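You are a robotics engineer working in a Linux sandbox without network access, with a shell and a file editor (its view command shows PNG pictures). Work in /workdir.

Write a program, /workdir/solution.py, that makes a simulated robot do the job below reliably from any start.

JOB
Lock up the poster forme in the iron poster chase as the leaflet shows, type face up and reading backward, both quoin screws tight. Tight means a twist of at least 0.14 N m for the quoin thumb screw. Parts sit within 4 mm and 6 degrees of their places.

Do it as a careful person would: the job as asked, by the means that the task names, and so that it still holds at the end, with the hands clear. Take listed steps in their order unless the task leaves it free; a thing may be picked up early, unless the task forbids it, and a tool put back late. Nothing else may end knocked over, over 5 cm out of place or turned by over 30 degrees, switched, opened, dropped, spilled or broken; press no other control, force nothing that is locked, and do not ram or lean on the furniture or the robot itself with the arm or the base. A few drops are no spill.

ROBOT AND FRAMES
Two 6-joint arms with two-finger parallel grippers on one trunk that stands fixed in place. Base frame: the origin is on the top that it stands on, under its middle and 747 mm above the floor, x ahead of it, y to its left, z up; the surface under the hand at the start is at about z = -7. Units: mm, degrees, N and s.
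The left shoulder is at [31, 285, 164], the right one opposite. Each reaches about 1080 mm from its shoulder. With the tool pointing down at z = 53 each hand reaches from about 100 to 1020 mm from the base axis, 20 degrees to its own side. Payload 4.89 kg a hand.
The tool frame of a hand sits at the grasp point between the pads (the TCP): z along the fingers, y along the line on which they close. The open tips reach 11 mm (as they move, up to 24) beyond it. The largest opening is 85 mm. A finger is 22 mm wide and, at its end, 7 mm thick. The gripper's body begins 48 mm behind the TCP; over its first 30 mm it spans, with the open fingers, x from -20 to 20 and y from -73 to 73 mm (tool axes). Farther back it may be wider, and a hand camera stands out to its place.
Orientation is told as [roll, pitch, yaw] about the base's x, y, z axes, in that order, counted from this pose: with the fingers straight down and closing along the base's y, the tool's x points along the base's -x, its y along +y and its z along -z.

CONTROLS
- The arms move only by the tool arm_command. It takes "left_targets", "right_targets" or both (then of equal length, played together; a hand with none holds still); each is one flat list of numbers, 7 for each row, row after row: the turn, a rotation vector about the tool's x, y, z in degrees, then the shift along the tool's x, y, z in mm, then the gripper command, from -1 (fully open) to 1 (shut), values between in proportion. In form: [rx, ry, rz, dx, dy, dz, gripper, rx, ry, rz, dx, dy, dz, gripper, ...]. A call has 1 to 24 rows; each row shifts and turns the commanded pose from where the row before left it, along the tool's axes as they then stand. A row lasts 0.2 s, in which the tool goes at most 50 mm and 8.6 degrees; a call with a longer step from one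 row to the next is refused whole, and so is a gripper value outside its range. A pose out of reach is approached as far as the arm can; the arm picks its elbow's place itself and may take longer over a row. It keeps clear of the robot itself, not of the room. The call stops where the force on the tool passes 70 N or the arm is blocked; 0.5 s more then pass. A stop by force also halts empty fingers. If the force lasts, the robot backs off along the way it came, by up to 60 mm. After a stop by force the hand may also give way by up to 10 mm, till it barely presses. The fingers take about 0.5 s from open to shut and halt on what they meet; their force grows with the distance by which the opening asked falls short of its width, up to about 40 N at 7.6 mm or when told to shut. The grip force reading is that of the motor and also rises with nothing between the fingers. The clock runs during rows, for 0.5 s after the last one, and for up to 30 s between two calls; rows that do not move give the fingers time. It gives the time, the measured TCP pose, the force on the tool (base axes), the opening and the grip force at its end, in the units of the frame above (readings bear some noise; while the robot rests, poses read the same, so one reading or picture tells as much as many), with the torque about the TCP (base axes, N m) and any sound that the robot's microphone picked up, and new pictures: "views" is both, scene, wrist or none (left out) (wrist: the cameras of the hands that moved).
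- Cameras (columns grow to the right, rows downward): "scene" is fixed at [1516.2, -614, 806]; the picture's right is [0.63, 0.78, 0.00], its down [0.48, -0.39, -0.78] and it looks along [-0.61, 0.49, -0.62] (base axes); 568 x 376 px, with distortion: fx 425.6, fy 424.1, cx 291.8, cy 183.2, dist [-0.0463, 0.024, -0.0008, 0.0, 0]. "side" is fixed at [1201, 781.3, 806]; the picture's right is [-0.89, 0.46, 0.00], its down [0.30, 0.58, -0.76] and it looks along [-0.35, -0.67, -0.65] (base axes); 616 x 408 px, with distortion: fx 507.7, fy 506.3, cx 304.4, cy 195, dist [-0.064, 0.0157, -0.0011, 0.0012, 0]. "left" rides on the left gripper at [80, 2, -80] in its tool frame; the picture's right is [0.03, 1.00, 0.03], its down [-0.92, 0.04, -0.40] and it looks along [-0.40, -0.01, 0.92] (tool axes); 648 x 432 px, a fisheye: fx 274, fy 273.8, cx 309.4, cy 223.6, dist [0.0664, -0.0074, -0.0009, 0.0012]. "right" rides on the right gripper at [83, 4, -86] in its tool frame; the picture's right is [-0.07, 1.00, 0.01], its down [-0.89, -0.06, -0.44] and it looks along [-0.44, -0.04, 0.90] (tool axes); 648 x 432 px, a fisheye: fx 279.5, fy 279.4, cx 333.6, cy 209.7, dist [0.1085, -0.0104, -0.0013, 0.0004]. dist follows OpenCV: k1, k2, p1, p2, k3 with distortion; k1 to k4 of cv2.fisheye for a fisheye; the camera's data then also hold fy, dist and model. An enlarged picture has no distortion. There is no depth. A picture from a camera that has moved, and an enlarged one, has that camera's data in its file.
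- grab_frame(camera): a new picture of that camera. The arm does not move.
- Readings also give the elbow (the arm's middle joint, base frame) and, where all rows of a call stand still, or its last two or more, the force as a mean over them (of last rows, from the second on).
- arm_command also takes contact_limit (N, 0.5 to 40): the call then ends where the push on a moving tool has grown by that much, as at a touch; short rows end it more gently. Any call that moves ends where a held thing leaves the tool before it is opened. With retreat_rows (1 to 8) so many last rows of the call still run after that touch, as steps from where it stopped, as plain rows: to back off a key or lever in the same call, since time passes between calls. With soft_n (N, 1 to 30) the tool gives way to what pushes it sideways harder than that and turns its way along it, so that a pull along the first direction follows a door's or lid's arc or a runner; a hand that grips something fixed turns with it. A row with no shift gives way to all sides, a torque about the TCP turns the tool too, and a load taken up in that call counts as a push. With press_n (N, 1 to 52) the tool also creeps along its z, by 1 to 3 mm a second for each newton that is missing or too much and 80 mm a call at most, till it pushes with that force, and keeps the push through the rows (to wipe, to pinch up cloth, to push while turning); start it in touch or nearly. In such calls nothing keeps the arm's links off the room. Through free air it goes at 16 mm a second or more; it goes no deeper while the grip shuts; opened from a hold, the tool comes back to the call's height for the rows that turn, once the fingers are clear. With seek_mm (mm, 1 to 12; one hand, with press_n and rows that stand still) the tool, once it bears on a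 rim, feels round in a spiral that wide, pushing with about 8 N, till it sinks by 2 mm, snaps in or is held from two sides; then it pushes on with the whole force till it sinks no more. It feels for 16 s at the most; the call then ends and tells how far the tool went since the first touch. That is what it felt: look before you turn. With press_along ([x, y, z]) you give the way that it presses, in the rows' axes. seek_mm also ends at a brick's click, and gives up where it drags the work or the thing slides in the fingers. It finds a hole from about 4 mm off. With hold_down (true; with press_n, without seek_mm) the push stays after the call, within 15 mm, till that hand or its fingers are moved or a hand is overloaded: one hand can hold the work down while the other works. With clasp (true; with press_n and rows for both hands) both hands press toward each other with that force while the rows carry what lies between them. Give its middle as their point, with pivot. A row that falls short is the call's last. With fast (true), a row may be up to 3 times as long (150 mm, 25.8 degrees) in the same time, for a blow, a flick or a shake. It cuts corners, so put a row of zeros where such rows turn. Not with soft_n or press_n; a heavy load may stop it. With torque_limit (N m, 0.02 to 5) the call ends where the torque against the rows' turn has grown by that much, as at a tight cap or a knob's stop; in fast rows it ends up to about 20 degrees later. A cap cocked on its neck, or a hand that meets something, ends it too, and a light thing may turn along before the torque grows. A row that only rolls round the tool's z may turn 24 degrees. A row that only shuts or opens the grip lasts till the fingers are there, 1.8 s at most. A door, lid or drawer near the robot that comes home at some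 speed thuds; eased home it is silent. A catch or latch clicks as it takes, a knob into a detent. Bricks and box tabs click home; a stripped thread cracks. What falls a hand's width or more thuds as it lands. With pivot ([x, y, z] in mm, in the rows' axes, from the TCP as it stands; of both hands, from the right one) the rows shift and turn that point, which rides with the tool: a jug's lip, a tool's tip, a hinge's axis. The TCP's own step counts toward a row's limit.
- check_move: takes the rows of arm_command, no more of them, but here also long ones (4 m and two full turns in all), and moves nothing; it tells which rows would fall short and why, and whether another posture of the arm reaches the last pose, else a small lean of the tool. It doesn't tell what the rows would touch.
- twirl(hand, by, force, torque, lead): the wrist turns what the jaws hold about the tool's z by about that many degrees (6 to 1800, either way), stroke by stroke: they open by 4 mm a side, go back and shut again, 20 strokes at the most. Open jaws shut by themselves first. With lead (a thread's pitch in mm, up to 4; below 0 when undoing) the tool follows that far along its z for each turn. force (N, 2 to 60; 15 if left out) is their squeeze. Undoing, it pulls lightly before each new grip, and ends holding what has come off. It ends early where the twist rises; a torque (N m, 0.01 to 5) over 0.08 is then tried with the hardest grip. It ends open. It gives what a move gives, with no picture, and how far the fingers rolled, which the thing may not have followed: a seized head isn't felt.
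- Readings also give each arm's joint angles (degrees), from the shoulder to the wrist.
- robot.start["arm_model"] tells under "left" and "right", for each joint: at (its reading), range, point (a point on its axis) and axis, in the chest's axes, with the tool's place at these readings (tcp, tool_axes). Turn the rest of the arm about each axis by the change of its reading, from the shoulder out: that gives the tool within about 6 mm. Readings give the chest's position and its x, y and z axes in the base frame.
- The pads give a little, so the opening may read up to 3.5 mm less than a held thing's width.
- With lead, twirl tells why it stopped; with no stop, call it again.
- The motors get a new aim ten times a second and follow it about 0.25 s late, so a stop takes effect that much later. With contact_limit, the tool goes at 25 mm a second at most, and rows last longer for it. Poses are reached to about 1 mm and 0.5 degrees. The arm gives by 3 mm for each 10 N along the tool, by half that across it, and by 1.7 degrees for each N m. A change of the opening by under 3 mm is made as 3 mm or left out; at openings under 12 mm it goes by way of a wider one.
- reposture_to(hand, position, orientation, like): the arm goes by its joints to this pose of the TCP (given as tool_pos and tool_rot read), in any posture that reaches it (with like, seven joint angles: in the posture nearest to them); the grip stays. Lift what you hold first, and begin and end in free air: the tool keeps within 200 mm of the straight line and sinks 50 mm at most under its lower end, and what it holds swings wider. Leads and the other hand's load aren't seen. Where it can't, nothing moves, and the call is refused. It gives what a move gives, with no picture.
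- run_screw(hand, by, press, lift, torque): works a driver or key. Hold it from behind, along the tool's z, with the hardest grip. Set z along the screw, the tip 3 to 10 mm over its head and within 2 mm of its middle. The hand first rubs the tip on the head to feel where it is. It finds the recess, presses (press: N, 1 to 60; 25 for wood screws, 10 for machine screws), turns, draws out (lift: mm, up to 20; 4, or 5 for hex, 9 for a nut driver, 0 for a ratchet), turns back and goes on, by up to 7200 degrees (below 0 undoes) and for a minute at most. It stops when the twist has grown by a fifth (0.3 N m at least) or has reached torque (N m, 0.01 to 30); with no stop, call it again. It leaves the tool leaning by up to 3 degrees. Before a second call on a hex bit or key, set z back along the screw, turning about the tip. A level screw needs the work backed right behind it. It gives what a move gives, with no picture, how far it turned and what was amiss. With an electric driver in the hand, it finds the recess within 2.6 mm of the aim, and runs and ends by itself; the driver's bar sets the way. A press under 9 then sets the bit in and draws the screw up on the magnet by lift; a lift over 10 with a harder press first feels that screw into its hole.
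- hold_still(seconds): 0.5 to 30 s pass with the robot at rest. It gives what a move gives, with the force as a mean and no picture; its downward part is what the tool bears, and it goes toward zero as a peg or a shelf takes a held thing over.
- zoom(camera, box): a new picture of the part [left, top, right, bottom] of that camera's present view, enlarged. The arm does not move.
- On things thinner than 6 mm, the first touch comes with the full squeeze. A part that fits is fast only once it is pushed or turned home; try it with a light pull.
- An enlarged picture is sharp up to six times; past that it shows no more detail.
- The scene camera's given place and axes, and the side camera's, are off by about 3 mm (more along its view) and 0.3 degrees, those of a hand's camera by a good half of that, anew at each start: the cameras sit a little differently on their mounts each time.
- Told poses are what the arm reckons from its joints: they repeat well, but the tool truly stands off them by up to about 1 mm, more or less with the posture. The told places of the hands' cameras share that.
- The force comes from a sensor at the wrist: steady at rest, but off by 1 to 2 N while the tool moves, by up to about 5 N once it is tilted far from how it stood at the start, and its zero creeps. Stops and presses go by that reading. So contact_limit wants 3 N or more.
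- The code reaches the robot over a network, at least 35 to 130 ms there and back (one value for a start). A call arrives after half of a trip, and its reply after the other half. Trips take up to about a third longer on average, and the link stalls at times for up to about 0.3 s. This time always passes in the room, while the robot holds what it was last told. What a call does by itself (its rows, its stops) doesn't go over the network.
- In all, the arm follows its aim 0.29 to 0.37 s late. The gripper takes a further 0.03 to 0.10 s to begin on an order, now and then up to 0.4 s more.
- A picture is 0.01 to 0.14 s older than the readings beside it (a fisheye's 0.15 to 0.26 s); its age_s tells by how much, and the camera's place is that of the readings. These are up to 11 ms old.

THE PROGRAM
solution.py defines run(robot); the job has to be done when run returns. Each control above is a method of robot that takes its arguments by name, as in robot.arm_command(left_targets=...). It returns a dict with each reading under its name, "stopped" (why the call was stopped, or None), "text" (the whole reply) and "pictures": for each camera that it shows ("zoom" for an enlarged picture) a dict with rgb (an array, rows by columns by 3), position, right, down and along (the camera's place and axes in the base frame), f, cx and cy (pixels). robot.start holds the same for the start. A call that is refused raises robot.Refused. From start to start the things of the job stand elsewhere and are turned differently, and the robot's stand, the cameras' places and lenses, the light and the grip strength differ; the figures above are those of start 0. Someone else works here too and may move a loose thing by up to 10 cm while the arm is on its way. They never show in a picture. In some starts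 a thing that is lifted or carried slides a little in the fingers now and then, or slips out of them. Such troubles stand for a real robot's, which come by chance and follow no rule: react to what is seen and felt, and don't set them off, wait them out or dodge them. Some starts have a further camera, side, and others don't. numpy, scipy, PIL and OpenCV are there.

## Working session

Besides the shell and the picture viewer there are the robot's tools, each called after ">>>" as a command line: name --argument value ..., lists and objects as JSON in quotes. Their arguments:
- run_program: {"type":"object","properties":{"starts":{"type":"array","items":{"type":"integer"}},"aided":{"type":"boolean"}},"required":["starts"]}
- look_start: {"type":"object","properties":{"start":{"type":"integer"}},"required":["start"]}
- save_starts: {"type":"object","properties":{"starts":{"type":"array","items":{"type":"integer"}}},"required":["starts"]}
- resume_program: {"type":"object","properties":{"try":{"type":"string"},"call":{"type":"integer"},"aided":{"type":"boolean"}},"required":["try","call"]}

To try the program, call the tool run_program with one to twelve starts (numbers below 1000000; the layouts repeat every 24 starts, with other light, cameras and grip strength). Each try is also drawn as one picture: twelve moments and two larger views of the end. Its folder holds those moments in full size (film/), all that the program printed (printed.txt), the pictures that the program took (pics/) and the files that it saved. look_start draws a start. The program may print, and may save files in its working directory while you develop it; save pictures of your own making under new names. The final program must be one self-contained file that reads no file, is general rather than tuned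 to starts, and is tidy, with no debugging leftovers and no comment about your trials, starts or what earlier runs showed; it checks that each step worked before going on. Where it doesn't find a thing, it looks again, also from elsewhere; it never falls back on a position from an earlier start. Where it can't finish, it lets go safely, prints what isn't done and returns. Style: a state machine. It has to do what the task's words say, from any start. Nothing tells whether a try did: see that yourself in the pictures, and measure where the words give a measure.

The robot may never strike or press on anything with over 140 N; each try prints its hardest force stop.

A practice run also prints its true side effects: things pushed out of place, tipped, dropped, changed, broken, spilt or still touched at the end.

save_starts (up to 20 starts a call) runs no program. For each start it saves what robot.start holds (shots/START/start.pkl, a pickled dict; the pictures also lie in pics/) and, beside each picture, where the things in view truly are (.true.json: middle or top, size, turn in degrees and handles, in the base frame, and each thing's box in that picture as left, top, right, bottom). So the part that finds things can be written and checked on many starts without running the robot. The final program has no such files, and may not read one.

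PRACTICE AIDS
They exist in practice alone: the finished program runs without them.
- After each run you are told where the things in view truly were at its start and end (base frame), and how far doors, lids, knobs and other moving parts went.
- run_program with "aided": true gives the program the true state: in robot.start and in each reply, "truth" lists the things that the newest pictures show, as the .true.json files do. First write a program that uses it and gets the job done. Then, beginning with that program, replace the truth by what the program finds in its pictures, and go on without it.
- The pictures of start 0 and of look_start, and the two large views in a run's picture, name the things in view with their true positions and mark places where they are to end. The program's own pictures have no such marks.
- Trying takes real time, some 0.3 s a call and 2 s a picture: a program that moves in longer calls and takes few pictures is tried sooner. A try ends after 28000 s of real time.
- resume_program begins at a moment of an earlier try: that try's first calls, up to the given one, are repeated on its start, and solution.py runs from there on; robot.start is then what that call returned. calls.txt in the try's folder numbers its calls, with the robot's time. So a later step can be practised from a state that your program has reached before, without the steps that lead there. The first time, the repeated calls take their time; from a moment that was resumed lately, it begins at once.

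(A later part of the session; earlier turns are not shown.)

View /workdir/v/a.png

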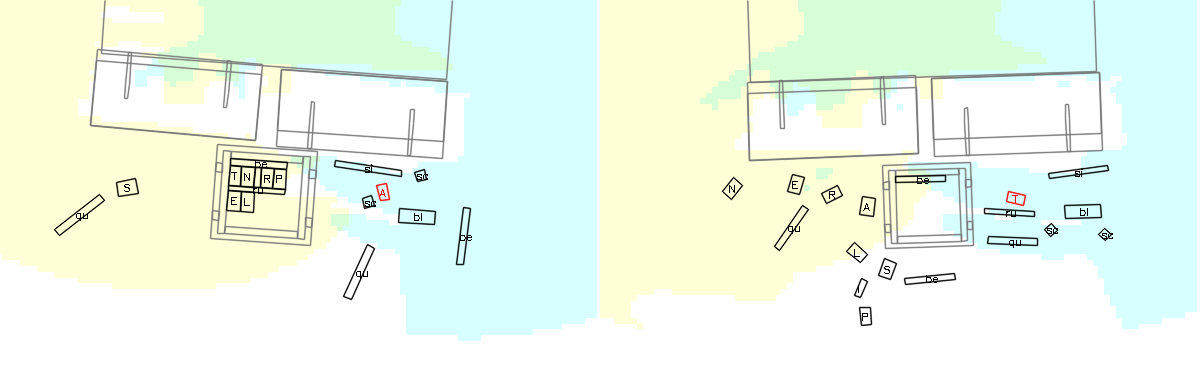

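```bash
cd /workdir && wc -l src/* && cat src/60_grasps.py
```

```text
   126 src/10_geometry.py
   144 src/20_models.py
   113 src/30_views.py
   106 src/32_search.py
    83 src/34_fixtures.py
   172 src/36_parts.py
   204 src/40_kinematics.py
   132 src/45_arm.py
   174 src/48_bench.py
   109 src/50_rig.py
   392 src/60_grasps.py
   188 src/65_raking.py
   254 src/70_skills.py
   355 src/80_job.py
  2552 total

# ----------------------------------------------------------------------------
# Choosing grasps, and where to put a part down to take it anew
# ----------------------------------------------------------------------------
HOVER, PAD_DEPTH, FINGER_GAP, SHALLOW = 40.0, 9.0, 16.0, 6.5
STANDOFF = 60.0  # from where a hand comes in to take a part over
DETOUR = 300.0  # the cost of putting a part down and taking it anew


@dataclass(eq=False)
class Grasp:
    """The tool's pose in a part's frame when the jaws are shut on it."""
    pose: np.ndarray
    width: float
    cost: float
    lean: tuple = (0, 0, 0)

    @property
    def squared(self):
        """The grasp once the jaws have turned the part square to them."""
        pads = shift(Z * (tip_reach(self.width) - PAD_DEPTH))
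        return Grasp(self.pose @ pads @ turn(self.lean) @ inverse(pads), self.width, self.cost)

    def suits(self, rest):
        """Whether the gripper stays clear of the ground when the part rests so."""
        tool = rest @ self.squared.pose
        balls = placed_balls(tool[None], hand_balls(self.width))[0]
        return (balls[:, 2] - balls[:, 3]).min() > 10 and carry(tool, tip_corners(self.width))[:, 2].min() > 1.5


def bite(width, tip, tilt=0.0, flip=0.0):
    """The tool over the origin, closing along y, with its lowest corner at the height `tip`."""
    angle = np.radians(abs(tilt))
    height = tip + PAD_DEPTH * np.cos(angle) + FINGER_WIDTH / 2 * np.sin(angle)
    return shift(Z * height) @ turn(Y * tilt) @ turn(Z * flip) @ DOWN @ shift(Z * (PAD_DEPTH - tip_reach(width)))


def head_grasps(part, yaws, tilts):
    """Grasps across a screw's head; the tilts count from its axis."""
    width, middle = part.shape.size[0], part.shape.solids[0].pose[:3, 3]
    jaws = DOWN @ shift(Z * (3.5 - tip_reach(width)))
    return [Grasp(flat(*middle, yaw) @ turn(Y * tilt) @ turn(Z * flip) @ jaws, width, abs(tilt))
            for yaw, tilt, flip in itertools.product(yaws, tilts, (0, 180))]


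def tip_corners(opening):
    return np.vstack([box.points(1e3) for box in fingers(opening)[::2]])


def screw_grasps(part, rest):
    """The grasps across a screw's head that come from above, raised where the tips would touch the bench."""
    grasps = []
    for grasp in head_grasps(part, range(0, 180, 15), range(-180, 180, 10)):
        tool = rest @ grasp.pose
        if abs(tool[2, 1]) < 0.3 and tool[2, 2] < -0.45:
            rise = max(2.5 - carry(tool, tip_corners(grasp.width + 8))[:, 2].min(), 0)
            cost = 100 * (1 + tool[2, 2] + abs(tool[2, 1])) + 4 * rise
            grasps.append(Grasp(inverse(rest) @ shift(Z * rise) @ tool, grasp.width, cost))
    return grasps


def carrying_grasps(part, rest):
    """The ways to take a part squarely when it lies on one of its faces."""
    if part.kind == "screw":
        return screw_grasps(part, rest)
    box, grasps = part.boxes(np.eye(4))[0], []
    size, middle = np.abs(rest[:3, :3] @ (2 * box.half)), carry(rest, box.pose[:3, 3])
    tips = [2.5, 6.0]
    for yaw in (0, 90):
        length, width = size[1::-1] if yaw == 90 else size[:2]
        endwise = abs(toward(yaw + 90) @ rest[:3, 2]) > 0.5
        if width > 60:
            continue
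        offsets = np.linspace(-1, 1, 7) * (length / 2 - 10) if length > 60 else np.array([0, -1, 1]) * min(length / 3.5, 8)
        for offset, tilt, flip, tip in itertools.product(offsets, range(-55, 56, 11), (0, 180), tips):
            if not (endwise and part.kind == "quoin" and abs(offset) < 25):
                pose = inverse(rest) @ flat(*middle[:2], 0, yaw) @ shift(X * offset) @ bite(width, tip, tilt, flip)
                grasps.append(Grasp(pose, width, abs(tilt) / 2 + abs(offset) + 8 * (tip - tips[0])))
    return grasps


def leaning_grasps(part, rest):
    """Grasps whose jaws come down a little askew, for a narrow part that no hand can take squarely."""
    grasps = []
    for grasp, angle in itertools.product(carrying_grasps(part, rest)[::2], (-12, -6, 6, 12)):
        if grasp.width < 22 and part.kind != "screw":
            tool, pads = rest @ grasp.pose, shift(Z * (tip_reach(grasp.width) - PAD_DEPTH))
            lean, rise = angle * np.cross(tool[:3, 1], Z) @ tool[:3, :3], np.radians(abs(angle)) * (grasp.width / 2 + 11)
            pose = inverse(rest) @ shift(Z * rise) @ tool @ pads @ turn(-lean) @ inverse(pads)
            grasps.append(Grasp(pose, grasp.width, grasp.cost + 4 * abs(angle), lean))
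    return grasps


def passing_holds(part, rest, arms):
    """A sample of the ways to take a part on one face that also let it stand upright."""
    grasps = [grasp for grasp in carrying_grasps(part, rest) if grasp.suits(rest) and grasp.suits(part.rests()[0])]
    return thinned(sorted(((grasp.cost, arm, grasp, None) for grasp in grasps for arm in arms), key=first), 30)


@dataclass
class Setting:
    """How a part goes into the chase: the grasps that suit, and the poses at which it is let go."""
    grasps: list
    poses: list
    nudges: tuple = ((0, 0),)  # shifts to try in turn if it doesn't go down
    slid: bool = False
    drop: float = 0.0

    @staticmethod
    def of(part, bench):
        """Most parts are slid along their row in the jaws, a finger's room off, to be pushed across it later.

        The last two sticks have no such room and are let go just over it; a quoin is held by its boss.
        """
        (_, width, height), scale = 2 * part.shape.solids[0].half, bench.scale
        tilts, offsets, yaws, spins, tip = (0, -9, 9, -18, 18, -27, 27), (0, -12, 12), (0,), (0, 180), 2.5
        nudges, slid, drop, start = ((0, 0), (2.5, 0), (6, 0)), True, 0.0, [2.5, -FINGER_GAP, 0]
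        if part.kind in GLYPHS:
            offsets, spins = (0, -5, 5), (0, 180) if part.kind == "I" else (0,)
        elif part.kind == "quoin":
            width, tip, slid, start = 2 * scale * BOSS_RADIUS, height + 1.2, False, 0 * X
            tilts, offsets, yaws = (0, -6, 6), (0,), (0, 90)
            nudges = ((0, 0), (0, -0.9), (0, 0.9), (-1, 0), (1, 0))
        elif part.kind == "screw":
            grasps = head_grasps(part, range(0, 180, 30), (0, -15, 15, -30, 30, -45, 45, -55, 55))
            return Setting(grasps, [part.place @ turn(Z * spin) for spin in range(0, 360, 20)])
        elif part in map(first, bench.locks()):
            tip, slid = height - SHALLOW, False
            drop = scale * TYPE_HIGH + 1.2 - tip
            nudges, start = ((0, 0), (0, -2)), [3.5, -3, drop] if part.kind == "beech stick" else [0, -5.5, drop]
        grasps = [Grasp(turn(Z * yaw) @ shift(X * offset) @ bite(width, tip, tilt, flip), width,
                        abs(tilt) + abs(offset) + yaw / 6)
                  for yaw, offset, tilt, flip in itertools.product(yaws, offsets, tilts, (0, 180))]
        return Setting(grasps, [part.place @ flat(*start, spin) for spin in spins], nudges, slid, drop)


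@dataclass
class Move:
    """One hand takes a part to a pose: its place, given a setting, or else a stage. With no goal it keeps it.

    Given an onward move, the goal is in the air, where the other hand takes the part over.
    """
    arm: Arm
    part: Part
    grasp: Grasp
    goal: np.ndarray
    cost: float = 0.0
    setting: Setting = None
    onward: "Move" = None


class Planner:
    def __init__(self, rig):
        self.rig, self.bench = rig, rig.bench
        self.reached = {}
        self.failed = []  # poses of the tool at which a part could not be taken

    def in_reach(self, part, pose):
        """Whether a hand could take the part at this pose if no other part were in the way."""
        key = part.kind, pose.tobytes()
        if key not in self.reached:
            rest = Part(part.kind, part.shape, pose).rest
            grasps = carrying_grasps(part, rest) + leaning_grasps(part, rest)
            self.reached[key] = any(self.costs(arm, part, [pose], grasps, 8, 8, self.bench.parts).min() < np.inf
                                    for arm in self.rig.arms)
        return self.reached[key]

    def costs(self, arm, part, poses, grasps, spare=6.0, margin=6.0, without=()):
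        """For each pose of the part and each grasp, how awkward it is; infinite where it can't be."""
        space, table = self.rig.space(arm, [part, *without]), np.full((len(poses), len(grasps)), np.inf)
        for width in {grasp.width for grasp in grasps}:
            which = [index for index, grasp in enumerate(grasps) if grasp.width == width]
            tools = (np.array(poses)[:, None] @ np.array([grasps[index].pose for index in which])).reshape(-1, 4, 4)
            postures, costs = arm.linkage.postures(tools), np.full(len(tools), np.inf)
            room = space.arm_room(postures, width + 16)
            free = room > margin
            room[free] = np.minimum(room[free], space.arm_room(postures[free] + [0, 0, HOVER, 0, 0, 0], width + 35))
            free = room > margin
            if free.any():
                space.floor -= 10
                tips = space.tip_room(tools[free], [*fingers(width), *fingers(width + spare)])
                space.floor += 10
                lowest = tools[free, 2] @ np.insert(tip_corners(width), 3, 1, 1).T
                tips[lowest.min(1) < space.floor + 1.5] = 0
                strain = 2 * np.maximum(18 - room[free], 0) + 3 * np.maximum(5 - tips, 0)
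                costs[free] = np.where(tips > 0.2, strain + awkwardness(postures[free]), np.inf)
            failures = sum(norm(((tools - tool) * [60, 60, 60, 1]).reshape(-1, 16)) < 25 for tool in self.failed)
            table[:, which] = np.where(failures < 2, costs + 60 * failures, np.inf).reshape(len(poses), -1)
        return table + [grasp.cost for grasp in grasps]

    def holds(self, part, poses, grasps, spare=6.0, margin=6.0):
        """Each way to hold the part at one of the poses, as cost, arm, grasp and pose, the best first."""
        found = []
        for arm in self.rig.arms:
            table = self.costs(arm, part, poses, grasps, spare, margin)
            found += [(column.min(), arm, grasp, poses[column.argmin()])
                      for grasp, column in zip(grasps, table.T) if column.min() < np.inf]
        return sorted(found, key=first)

    def first_holds(self, part):
        """The ways to take a part where it lies."""
        return (self.holds(part, [part.pose], carrying_grasps(part, part.rest))
                or self.holds(part, [part.pose], leaning_grasps(part, part.rest)))

    def best_holds(self, part, poses, holds):
        """For each pose, the least cost among the holds, and which hold has it."""
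        table = np.full((len(poses), len(holds)), np.inf)
        for arm in self.rig.arms:
            which = [index for index, hold in enumerate(holds) if hold[1] is arm]
            if which and len(poses):
                table[:, which] = self.costs(arm, part, poses, [holds[index][2].squared for index in which], 14, 10)
        table += [hold[0] for hold in holds]
        return table.min(1), table.argmin(1)

    def stages(self, part, rest, shun):
        """Free poses on the bench or in the chase for a part on one face, in batches, those on its way first."""
        bench = self.bench
        spots = carry(bench.chase, lattice(np.arange(-520, 521, 26), np.arange(-260, 201, 26), [0]).reshape(-1, 3))
        spots[:, 2] = bench.ground(spots)
        yaws = heading(bench.chase[:, 0]) + np.arange(0, 360, 15)
        poses = flats(*spots.T, yaws[:, None]).reshape(-1, 4, 4) @ rest
        levels, hull = poses[:, 2, 3] - rest[2, 3], part.shape.hull
        cores = placed_balls(poses, np.insert(Box(hull.pose, hull.half * 0.6).points(25), 3, 0, 1))[..., :3]
        free = (bench.supports(cores) & (np.abs(bench.ground(cores) - levels[:, None]) < 1)).all(1)
        for level in set(np.rint(levels[free])):
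            on_it = free & (np.rint(levels) == level)
            low = [box for box in bench.low([part]) if box.points(1e4)[:, 2].max() > level + 1.5]
            space = Space(None, [TRUNK, *BASES, *bench.tall(), *shun], low, level - 30, None)
            free[on_it] = space.tip_room(poses[on_it], [hull], 14) > 9
        poses = poses[free]
        detour = norm(poses[:, :3, 3] - part.middle) + 1.3 * norm(poses[:, :3, 3] - part.place[:3, 3])
        detour += 60 * np.random.default_rng().random(len(poses)) + 8 * levels[free]
        return np.array_split(poses[np.argsort(detour)], len(poses) // 200 + 1)

    def stage(self, part, rest, starts, onward=(), cost=0.0, shun=()):
        """The move that takes a part by one of the first holds to a stage where one of the onward ones suits."""
        starts = thinned([start for start in starts if start[2].suits(rest)], 30)
        for batch in self.stages(part, rest, shun) if starts else ():
            there, which = self.best_holds(part, batch, starts)
            batch, there, which = (values[there < np.inf] for values in (batch, there, which))
            total = there + (self.best_holds(part, batch, onward)[0] if onward else 0)
            if (total < np.inf).any():
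                _, arm, grasp, _ = starts[which[total.argmin()]]
                return Move(arm, part, grasp, batch[total.argmin()], cost + total.min())
        return None

    def move_toward(self, part, ends, setting=None):
        """The first move on a part's way into one of the holds; None if no hand can take it."""
        grasps = [grasp for grasp in dict.fromkeys(end[2] for end in ends) if abs((part.pose @ grasp.pose)[2, 1]) < 0.05]
        starts = {start[1:3]: start[0] for start in self.holds(part, [part.pose], grasps)}
        direct = [Move(arm, part, grasp, goal, cost + starts[arm, grasp], setting)
                  for cost, arm, grasp, goal in ends if (arm, grasp) in starts]
        if direct:
            return min(direct, key=lambda move: move.cost)
        starts = self.first_holds(part)
        if not starts:
            return None
        upright, *others = part.rests()
        arms = {end[1] for end in ends}
        plans = [(upright, thinned(ends, 12))]
        if setting or arms.isdisjoint(start[1] for start in starts):
            plans += [(upright, passing_holds(part, upright, arms))]
        if setting:
            plans += [(upright, []), *((rest, passing_holds(part, rest, self.rig.arms)) for rest in others)]
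        moves = (self.stage(part, rest, starts, onward, DETOUR * count)
                 for count, (rest, onward) in enumerate(plans, 1) if onward or rest is upright)
        return next(filter(None, moves), None) or self.hand_over(part, starts, ends, setting)

    def meeting(self, part, grasps):
        """A low pose in the air at which both arms can hold a part, each by its grasp; None if there is none."""
        (right, left), bench = self.rig.arms, self.bench
        hands = [placed_balls(grasp.pose[None], hand_balls(grasp.width + 20)) for grasp in grasps.values()]
        across = (grasps[left].pose - grasps[right].pose)[:3, 3]
        if norm(across) < 50 or gaps(hands[0], hands[1][0]) < 30:
            return None
        up = -unit(grasps[left].pose[:3, 2] + grasps[right].pose[:3, 2])
        ahead, frame = unit(np.cross(across, up)), np.eye(4)
        frame[:3, :3] = [ahead, np.cross(up, ahead), up]
        spots = lattice(range(400, 1001, 50), (-140, -70, 0, 70, 140), bench.top + np.arange(110, 400, 45))
        turns = lattice((0, -20, 20), (0, -20, -40), (0, -35, 35)).reshape(-1, 3)
        spots, ways = spots.reshape(-1, 3), np.array([turn(vector) @ frame for vector in turns])
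        poses = (flats(*spots.T, 0)[:, None] @ ways).reshape(-1, 4, 4)
        costs = np.add.outer(spots[:, 2] + 200 * ~bench.supports(spots) + 50 * bench.in_chase(spots), norm(turns))
        poses = poses[np.argsort(costs.ravel())]
        for (arm, grasp), back in itertools.product(grasps.items(), (0, STANDOFF)):
            space, tools = self.rig.space(arm, [part]), poses @ grasp.pose @ shift(Z * -back)
            free = space.arm_room(arm.linkage.postures(tools), grasp.width + 20) > 20
            poses = poses[free & (space.tip_room(poses, [part.shape.hull.grown(20)], 30) > 25)]
        for pose in poses:
            balls = [arm.balls(arm.linkage.postures(pose @ grasp.pose)[0]) for arm, grasp in grasps.items()]
            if gaps(balls[0][None], balls[1]) > 25:
                return pose
        return None

    def hand_over(self, part, starts, ends, setting):
        """The move that passes a long part to the other hand, for one of the holds or else to lay it down upright."""
        if part.kind not in RAKES:
            return None
        onward = [Move(arm, part, grasp, goal, cost, setting) for cost, arm, grasp, goal in thinned(ends, 12)]
        if part.rest[2, 2] < 0.9:
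            onward += [Move(arm, part, grasp, None, cost + DETOUR)
                       for cost, arm, grasp, _ in passing_holds(part, part.rests()[0], self.rig.arms)]
        pairs = itertools.product(thinned(starts, 30), onward)
        for (cost, arm, grasp, _), move in sorted(pairs, key=lambda pair: pair[0][0] + pair[1].cost):
            pose = None if arm is move.arm else self.meeting(part, {arm: grasp.squared, move.arm: move.grasp})
            if pose is not None:
                return Move(arm, part, grasp, pose, cost + move.cost + 2 * DETOUR, onward=move)
        return None

    def lay_down(self, arm):
        """A move that frees a hand of what it holds, or None."""
        part = arm.held
        held = [(0.0, arm, Grasp(inverse(arm.hold), arm.gripped, 0.0), None)]
        moves = (self.stage(part, shift(Z * height) @ rest, held, shun=shun)
                 for rest in part.rests() for height in (0, 4, 8) for shun in ([self.bench.plate], []))
        return next(filter(None, moves), None)

    def clear_away(self, part, shun=()):
        """A move that takes a part to the open bench, off the boxes to shun; None if there is none."""
        holds = self.first_holds(part)
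        return self.stage(part, part.rest, holds, shun=[self.bench.plate, *shun]) if holds else None

    def make_room(self, part):
        """A move that takes the nearest of the loose parts round this one away, or None."""
        def distance(other):
            return part.hull.distance(other.hull.points(10)).min()

        others = [other for other in self.bench.loose([part]) if distance(other) < 110 and other.kind != "screw"]
        moves = (self.clear_away(other, [part.hull.grown(130)]) for other in sorted(others, key=distance))
        return next(filter(None, moves), None)

    def next_move(self, part):
        """The move that brings a part nearer to its place, or None if no hand can take it."""
        setting = Setting.of(part, self.bench)
        ends = self.holds(part, setting.poses, setting.grasps, 3.5)
        if not ends:
            raise Setback(f"no hand can get the {part.kind} to its place")
        return self.move_toward(part, ends, setting)

    def push(self, part, way):
        """The best way to push a part in the chase home, as arm, first pose, opening and stroke; None if none."""
        bench, offers = self.bench, []
        bed, wall, body = bench.chase[2, 3], bench.scale * LOW, part.shape.solids[0].at(part.pose)
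        frame = flat(*body.pose[:2, 3], bed, heading(way))
        outline, (depth, breadth, _) = carry(inverse(frame), body.points(5)), np.abs(frame.T @ part.place)[:3, :3] @ body.half
        home = carry(inverse(frame), part.place[:3, 3])[0] - depth
        styles = [(90, opening, tip, cost) for opening in (0, 32)
                  for tip, cost in ((2.5, 10), (wall - 3.2, 20), (wall + 1.2, 25)) if tip < 2 * body.half[2] - 2]
        styles += [(0, 50, 2.0, 0), (0, 50, wall - 3.2, 20)] * (part.kind not in GLYPHS)
        for aside in breadth * np.array([0, -0.3, 0.3, -0.65, 0.65]):
            for (yaw, opening, tip, cost), tilt, flip in itertools.product(styles, range(-24, 25, 8), (0, 180)):
                pose = flat(0, aside, 0, yaw) @ bite(opening, tip, tilt, flip)
                points = carry(pose, np.vstack([box.points(2) for box in fingers(opening)]))
                front, low_front = (points[points[:, 2] < top, 0].max() for top in (part.shape.size[2], 2 * body.half[2]))
                back = outline[np.abs(outline[:, 1] - aside) < np.ptp(points[:, 1]) / 2 + 3, 0].min()
                poses = np.array([frame @ shift(X * (x - front - 2)) @ pose for x in np.linspace(back, home, 3)])
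                for arm in self.rig.arms:
                    space = self.rig.space(arm, [part])
                    room = space.arm_room(arm.linkage.postures([*poses, shift(Z * HOVER) @ poses[0]]), 60).min()
                    if room > 5 and space.tip_room(poses, fingers(opening)).min() > 0.8:
                        strain = cost + opening / 20 + abs(tilt) + 2 * max(15 - room, 0) + 2 * (front - low_front)
                        strain += norm((arm.linkage.postures(poses)[0] - arm.posture) * EFFORT) / 50
                        offers.append((strain, arm, poses[0], opening, home - back + 2 + front - low_front))
            if offers:
                return min(offers, key=first)[1:]
        return None

    def drag(self, part, way):
        """How to draw a part off the wall with the finger tips on its top, as arm, pose and stroke; None if none."""
        spot, offers = part.middle + 2 * way + Z * part.shape.hull.half[2], []
        for arm, tilt, flip, length in itertools.product(self.rig.arms, range(-24, 25, 8), (0, 180), (12, 7, 3)):
            pose = flat(*spot, heading(way) + 90) @ bite(0, 0, tilt, flip)
            space, poses = self.rig.space(arm, [part]), [pose, shift(way * length) @ pose, shift(Z * HOVER) @ pose]
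            room = space.arm_room(arm.linkage.postures(poses), 60).min()
            if room > 5 and space.tip_room(poses, fingers(0)).min() > 0:
                offers.append((abs(tilt) - length, arm, pose, way * length))
        return min(offers, key=first)[1:] if offers else None


def spread_out(total, count):
    """Indices of the first few entries of a ranked list, and of a sample of the rest."""
    return np.unique(np.minimum(np.arange(count) + np.linspace(0, 1, count) ** 3 * max(total - count, 0), total - 1)
                     .astype(int))


def thinned(holds, count):
    """A sample of each arm's ranked holds."""
    kept = []
    for arm in dict.fromkeys(hold[1] for hold in holds):
        own = [hold for hold in holds if hold[1] is arm]
        kept += [own[index] for index in spread_out(len(own), count)]
    return kept
```

```bash
cd /workdir && cat src/80_job.py
```

```text
# ----------------------------------------------------------------------------
# The job, as a state machine
# ----------------------------------------------------------------------------
HALFWAY = 7
PATIENCE, TOLL = 18.0, 0.08  # for each step of the leaflet, and what each state takes of it


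class State(Enum):
    GET_BEARINGS = auto()
    MEASURE_CHASE = auto()
    SURVEY = auto()
    CHOOSE = auto()
    SEARCH = auto()
    RAKE = auto()
    PLAN = auto()
    FETCH = auto()
    DELIVER = auto()
    PUSH = auto()
    TIGHTEN = auto()
    INSPECT = auto()
    RECOVER = auto()
    LEAVE = auto()
    END = auto()


class Job:
    """Each state is the method of its name, which returns the next state."""

    def __init__(self, robot):
        self.bench = Bench()
        self.rig = Rig(robot, self.bench)
        self.planner = Planner(self.rig)
        self.raking = Raking(self.planner)
        self.hands = Hands(self.planner)
        self.wide, self.searched = [], []
        self.part, self.move = None, None
        self.inspected = None
        self.margin = 8.0
        self.raking_from = 1  # the step from which parts are brought into reach ahead of their turn
        self.spent, self.plans = Counter(), Counter()

    def run(self, state=State.GET_BEARINGS):
        while state is not State.END:
            self.spent[self.bench.step] += TOLL
            if self.spent[self.bench.step] > PATIENCE:
                state = State.LEAVE
            note(self,state)#D
            try:
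                state = getattr(self, state.name.lower())()
            except Setback as setback:
                print(f"Setback: {setback}.")
                self.spent[self.bench.step] += setback.weight
                state = State.RECOVER

    @property
    def busy_arm(self):
        return next((arm for arm in self.rig.arms if arm.held), None)

    def get_bearings(self):
        """Find the chase and the cards from afar, with the hands raised."""
        bench, rig = self.bench, self.rig
        for arm in rig.arms:
            arm.slide(Z * max(430 - arm.pose[2, 3], 30), 40)
        afar = [View(rig.arms[0].call("grab_frame", camera=name)["pictures"][name]) for name in rig.fixed]
        self.wide += [*afar, *(rig.look_around(arm) for arm in rig.arms)]
        for view in self.wide[-2 - len(afar):]:
            bench.chase, bench.scale, support = find_chase(view, (100, -800), (1200, 800), 7, 5)
            print('chase',support)#D
            if support > 0.7:
                break
        else:
            raise Setback("the chase is not in sight")
        bench.cards = find_cards(self.wide, bench.chase, bench.top)
        if len(bench.cards) < 2 and self.spent[bench.step] < 2:
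            raise Setback("a card may be out of sight")
        return State.MEASURE_CHASE

    def feel_bed(self, arm):
        """The height of the chase's bed by this arm's readings, or None if it can't get there."""
        spots = lattice((-55, -20, 20, 55), (-50, -10, 30), range(0, 360, 30)).reshape(-1, 3)
        poses = self.bench.chase @ flats(*spots.T[:2], tip_reach(0), spots[:, 2]) @ DOWN
        space = self.rig.space(arm)
        rooms = np.min([space.arm_room(arm.linkage.postures(shift(Z * z) @ poses), 0) for z in (-5, 45)], 0)
        if rooms.max() < 4:
            return None
        effort = norm((arm.linkage.postures(poses) - arm.posture) * EFFORT)
        arm.asked = 0.0
        self.rig.go(arm, shift(Z * 45) @ poses[np.argmax(np.minimum(rooms, 25) - effort / 100)])
        arm.slide(Z * -20)
        if not arm.feel(Z * -50, 3):
            raise Setback("the chase's bed was not felt")
        arm.slide(Z * 3)
        arm.feel(Z * -8, 3, 0.7)
        height = arm.pose[2, 3] - tip_reach(0)
        print('bed',arm.name,round(height,2),arm.force,round(self.bench.chase[2,3],1))#D
        arm.slide(Z * 50)
        arm.asked = WIDE
        return height

    def measure_chase(self):
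        """Look at the empty chase from all sides and touch it; that also sets the hands' cameras right."""
        bench, views, heights = self.bench, [], {}
        for arm in self.rig.arms:
            own = []
            for distance in (290, 210, 210, 210):
                own += filter(None, [self.rig.visit(bench.chase[:3, 3], 150, distance, [arm], own)])
            if own and not views:
                spans = dict(x=14, y=14, z=12, rz=2)
                bench.chase = fit(own, CHASE.scaled(bench.scale), bench.chase, spans)[0]
            height = self.feel_bed(arm) if own else None
            if height is not None:
                heights[arm] = height
            views += own
        if not heights:
            raise Setback("the chase is out of reach")
        bench.chase[2, 3] = next(iter(heights.values()))
        offsets = {arm: Z * (heights.get(arm, bench.chase[2, 3]) - bench.chase[2, 3]) for arm in self.rig.arms}
        bench.chase, bench.scale, support, hands = calibrate(views, bench.chase, bench.scale, offsets)
        print('calibrated',round(support,2),round(bench.scale,3),[h[1].round(1) for h in hands.values()])#D
        if support < 0.7:
            raise Setback("the chase was not seen well")
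        for arm, (correction, offset) in hands.items():
            arm.correction, arm.offset = correction, offset
        bench.cards = max(find_cards(self.wide, bench.chase, bench.top), bench.cards, key=len)
        bench.lay_out()
        return State.SURVEY

    def survey(self):
        """Find all the loose parts from above; those that seem toppled are left for a closer look."""
        bench, views = self.bench, []
        for spot in ((400, -60), (0, -150), (-400, -40)):
            views += filter(None, [self.rig.visit(carry(bench.chase, [*spot, 0]), 270, 420)])
        corners = Box.between([-700, -420, 0], [700, 330, 0]).at(bench.chase).points(1e4)
        identify(Chart(views, corners.min(0), corners.max(0), 2), bench.parts, bench.top, bench.low(), ("screw", "block"))
        bench.note_extent()
        for part in bench.loose():
            if part.pose[2, 2] < 0.9:
                part.forget()
        return State.CHOOSE

    def choose(self):
        """Decide what the first step of the leaflet that is still open needs."""
        bench = self.bench
        self.part = next((part for part in bench.steps if part.pose is None), None)
        if self.part:
            return State.SEARCH
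        if self.busy_arm:
            return State.RAKE
        locks = {quoin: (stick, screw) for stick, quoin, screw in bench.locks()}
        for quoin, (_, screw) in locks.items():
            screw.place[:2, 3] = (quoin.pose if quoin.near_place(15, 6) else quoin.place)[:2, 3]
        for bench.step, self.part in enumerate(bench.steps):
            part = self.part
            stick, screw = locks.get(part, (None, None))
            slack = 6 if part.kind == "screw" else 3.3 if part.home or part in map(first, locks.values()) else 2.5
            if part.near_place(slack, 3):
                continue
            if screw and screw.near_place(6, 3) and part.near_place(15, 6):
                screw.home = False
                continue
            if part.kind in ("quoin", "screw") and self.inspected != part.kind:
                return State.INSPECT
            if stick and not stick.home:
                self.part = stick
                return State.PUSH
            if part.kind not in ("quoin", "screw") and part.near_place(WITHIN_A_PUSH, 8):
                return State.PUSH
            return State.RAKE if self.wanted_nearer() else State.PLAN
        self.part = next((screw for _, screw in locks.values() if not screw.home), None)
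        if self.part:
            return State.TIGHTEN
        return State.LEAVE if self.inspected == "all" else State.INSPECT

    def wanted_nearer(self):
        """The parts out of reach that are needed now or in this half of the forme."""
        bench = self.bench
        needed = bench.steps[bench.step:HALFWAY if bench.step < HALFWAY else None]
        needed = needed if bench.step >= self.raking_from else needed[:1]
        handy = Counter(part.kind for part in bench.loose() if self.planner.in_reach(part, part.pose))
        lacking = Counter(part.kind for part in needed) - handy
        return [part for part in bench.loose() if part.kind in lacking and not self.planner.in_reach(part, part.pose)]

    def search(self):
        """Look for a lost part: round the spot where it was last seen, and then all over the bench."""
        bench, part = self.bench, self.part
        spots = [carry(bench.chase, [x, y, 0]) for x in (0, -240, -480, 240, 480) for y in (-200, 70 * bool(x))]
        if part.last_seen is not None:
            spots = sorted([part.last_seen, *spots], key=lambda spot: norm(spot - part.last_seen))
        for spot in spots:
            centre, views = np.array([*spot[:2], bench.top]), []
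            for _ in range(1 + (spot is part.last_seen or bench.in_chase(spot))):
                views += filter(None, [self.rig.visit(centre, 190, 290, shun=[*views, *self.searched])])
            self.searched += views
            if views:
                bench.take_stock(views, centre, [arm.held for arm in self.rig.arms])
            if part.pose is not None:
                self.searched.clear()
                print('  found',f([*part.pose[:3,3],heading(part.pose[:,0])],0),f(part.pose[2,2],2))#D
                return State.CHOOSE
        raise Setback(f"the {part.name} was not found", 7)

    def rake(self):
        """Bring parts into reach, one stroke at a time; get a rake if the fingers won't do."""
        arm, wanted = self.busy_arm, self.wanted_nearer()
        if arm:
            far = [part for part in self.bench.loose([arm.held, *wanted]) if not self.planner.in_reach(part, part.pose)]
            for part in (*wanted, *far):
                strokes = (self.raking.stroke(arm, part, arm.held, arm.hold, self.margin - less) for less in (0, 2))
                stroke = next(filter(None, strokes), None)
                if stroke and (part in wanted or stroke.gain > 35):
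                    return self.sweep(stroke)
            return self.free_hand(arm)
        nudges = [stroke for part in wanted for stroke in self.raking.nudges(part)]
        for stroke in nudges:
            if self.planner.in_reach(stroke.part, stroke.end):
                return self.sweep(stroke)
        pressing = self.bench.step >= len(self.bench.steps) - 6 or any(part.kind == self.part.kind for part in wanted)
        for self.margin, gain in ((8.0, 14.0), (3.0, 0.0))[:1 + pressing]:
            moves = itertools.chain((self.raking.next_move(part, self.margin, gain) for part in wanted),
                                    map(self.planner.make_room, wanted * pressing))
            self.move = next(filter(None, moves), None)
            if self.move:
                return State.FETCH
        if not pressing:
            self.raking_from = self.bench.step + 1
            return State.CHOOSE
        if not nudges:
            raise Setback(f"the {wanted[0].name} is out of reach", 7)
        return self.sweep(nudges[0])

    def sweep(self, stroke):
        self.hands.sweep(stroke)
        return State.CHOOSE

    def free_hand(self, arm):
        self.move = self.planner.lay_down(arm)
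        if self.move is None:
            raise Setback(f"there is nowhere to put the {arm.held.name} down")
        return State.DELIVER

    def plan(self):
        """Find the next move of the part, or of its twin if that is easier; failing that, make room round it."""
        part, others = self.part, self.bench.loose([self.part])
        for stray in (other for other in others if self.bench.plate.distance(other.middle) < -3):
            self.move = self.planner.clear_away(stray)
            if self.move:
                return State.FETCH
        self.move = self.planner.next_move(part)
        for twin in (other for other in others if other.kind == part.kind and not self.bench.in_chase(part.middle)):
            part.pose, twin.pose = twin.pose, part.pose
            move = self.planner.next_move(part)
            if move and (self.move is None or move.cost < self.move.cost):
                self.move = move
            else:
                part.pose, twin.pose = twin.pose, part.pose
        self.plans[part] += 1
        if self.move is None or (self.plans[part] > 3 and self.move.cost > 2 * DETOUR):
            self.move = self.planner.make_room(part) or self.move
        if self.move:
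            return State.FETCH
        self.planner.reached[part.kind, part.pose.tobytes()] = False
        raise Setback(f"no hand can take the {part.name}")

    def fetch(self):
        print(' ',self.move.part.kind,self.move.arm.name,f([self.move.cost,self.move.grasp.cost],0),'in' if self.move.setting else 'rake' if self.move.goal is None else 'stage')#D
        self.planner.failed.append(self.move.part.pose @ self.move.grasp.pose)
        self.hands.pick(self.move.arm, self.move.part, self.move.grasp)
        self.planner.failed.clear()
        return State.DELIVER

    def deliver(self):
        if self.move.goal is None:
            return State.CHOOSE
        if self.move.onward:
            self.hands.hand_over(self.move)
            self.move = self.move.onward
            return State.DELIVER
        if not self.move.setting:
            self.hands.put_aside(self.move)
        elif self.move.part.kind == "screw":
            self.hands.seat(self.move)
        else:
            self.hands.put_in(self.move)
        return State.CHOOSE

    def push(self):
        """Push the part across its row or along it; the side stick leaves the foot quoin some room at first."""
        part, ((_, foot_quoin, _), (side_stick, _, _)) = self.part, self.bench.locks()
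        x, y, _ = carry(inverse(part.place), part.pose[:3, 3])
        along = abs(x) > max(1.5, -y)
        way = -np.sign(x) * part.place[:3, 0] if along else part.place[:3, 1]
        short = (0.1 if along else 0 if foot_quoin.near_place(4, 6) else 1.8) * (part is side_stick)
        offer = self.planner.push(part, way)
        if offer:
            self.hands.push(part, way, short, *offer)
            part.home &= not along
        elif part.near_place(3.3, 3):
            part.home = True
        else:
            offer = self.planner.drag(part, way)
            if offer is None:
                return State.PLAN
            self.hands.drag(part, *offer)
        return State.CHOOSE

    def tighten(self):
        self.hands.tighten(self.part, next(quoin for _, quoin, screw in self.bench.locks() if screw is self.part))
        self.inspected = None
        return State.CHOOSE

    def inspect(self):
        """Check all that lies in the chase."""
        bench, views = self.bench, []
        for _ in range(2):
            views += filter(None, [self.rig.visit(bench.chase[:3, 3], 120, 200, shun=views)])
        bench.check_forme(views)
        self.inspected = self.part.kind if self.part else "all"
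        return State.CHOOSE

    def recover(self):
        """Lift the hands clear, and put down what they hold."""
        for arm in self.rig.arms:
            if not arm.held and arm.asked < arm.opening - 3:
                arm.grip(arm.opening + 6)
            if arm.pose[2, 3] < self.bench.top + 75:
                arm.slide(Z * HOVER)
        if not self.bench.parts:
            return State.GET_BEARINGS
        if not self.bench.lying():
            return State.SURVEY
        self.inspected = None
        return self.free_hand(self.busy_arm) if self.busy_arm else State.CHOOSE

    def leave(self):
        """Let go, take the hands away, and tell what is not done."""
        for arm in sorted(self.rig.arms, key=lambda one: one.pose[2, 3]):
            with suppress(Setback):
                if arm.held:
                    arm.feel(Z * (self.bench.top - arm.pose[2, 3]), 3, 4)
                    self.hands.let_go(arm, 12)
                elif arm.asked < arm.opening - 3:
                    arm.grip(arm.opening + 6)
                arm.slide(Z * HOVER)
                self.rig.go(arm, arm.linkage.poses(PARKED)[0], WIDE)
        undone = [f"the {part.name} is not in its place" for part in self.bench.steps if not part.near_place(4, 6)]
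        undone += ["a screw is not tight" for part in self.bench.steps if part.kind == "screw" and not part.home]
        if not self.bench.steps:
            undone = ["the chase was not found"]
        print(f"Not done: {'; '.join(undone)}." if undone else "The forme is locked up.")
        say(f"Not done: {undone[0]}" if undone else "locked", {k:round(v) for k,v in self.spent.items() if v>2})#D
        return State.END


def run(robot):
    Job(robot).run()
```

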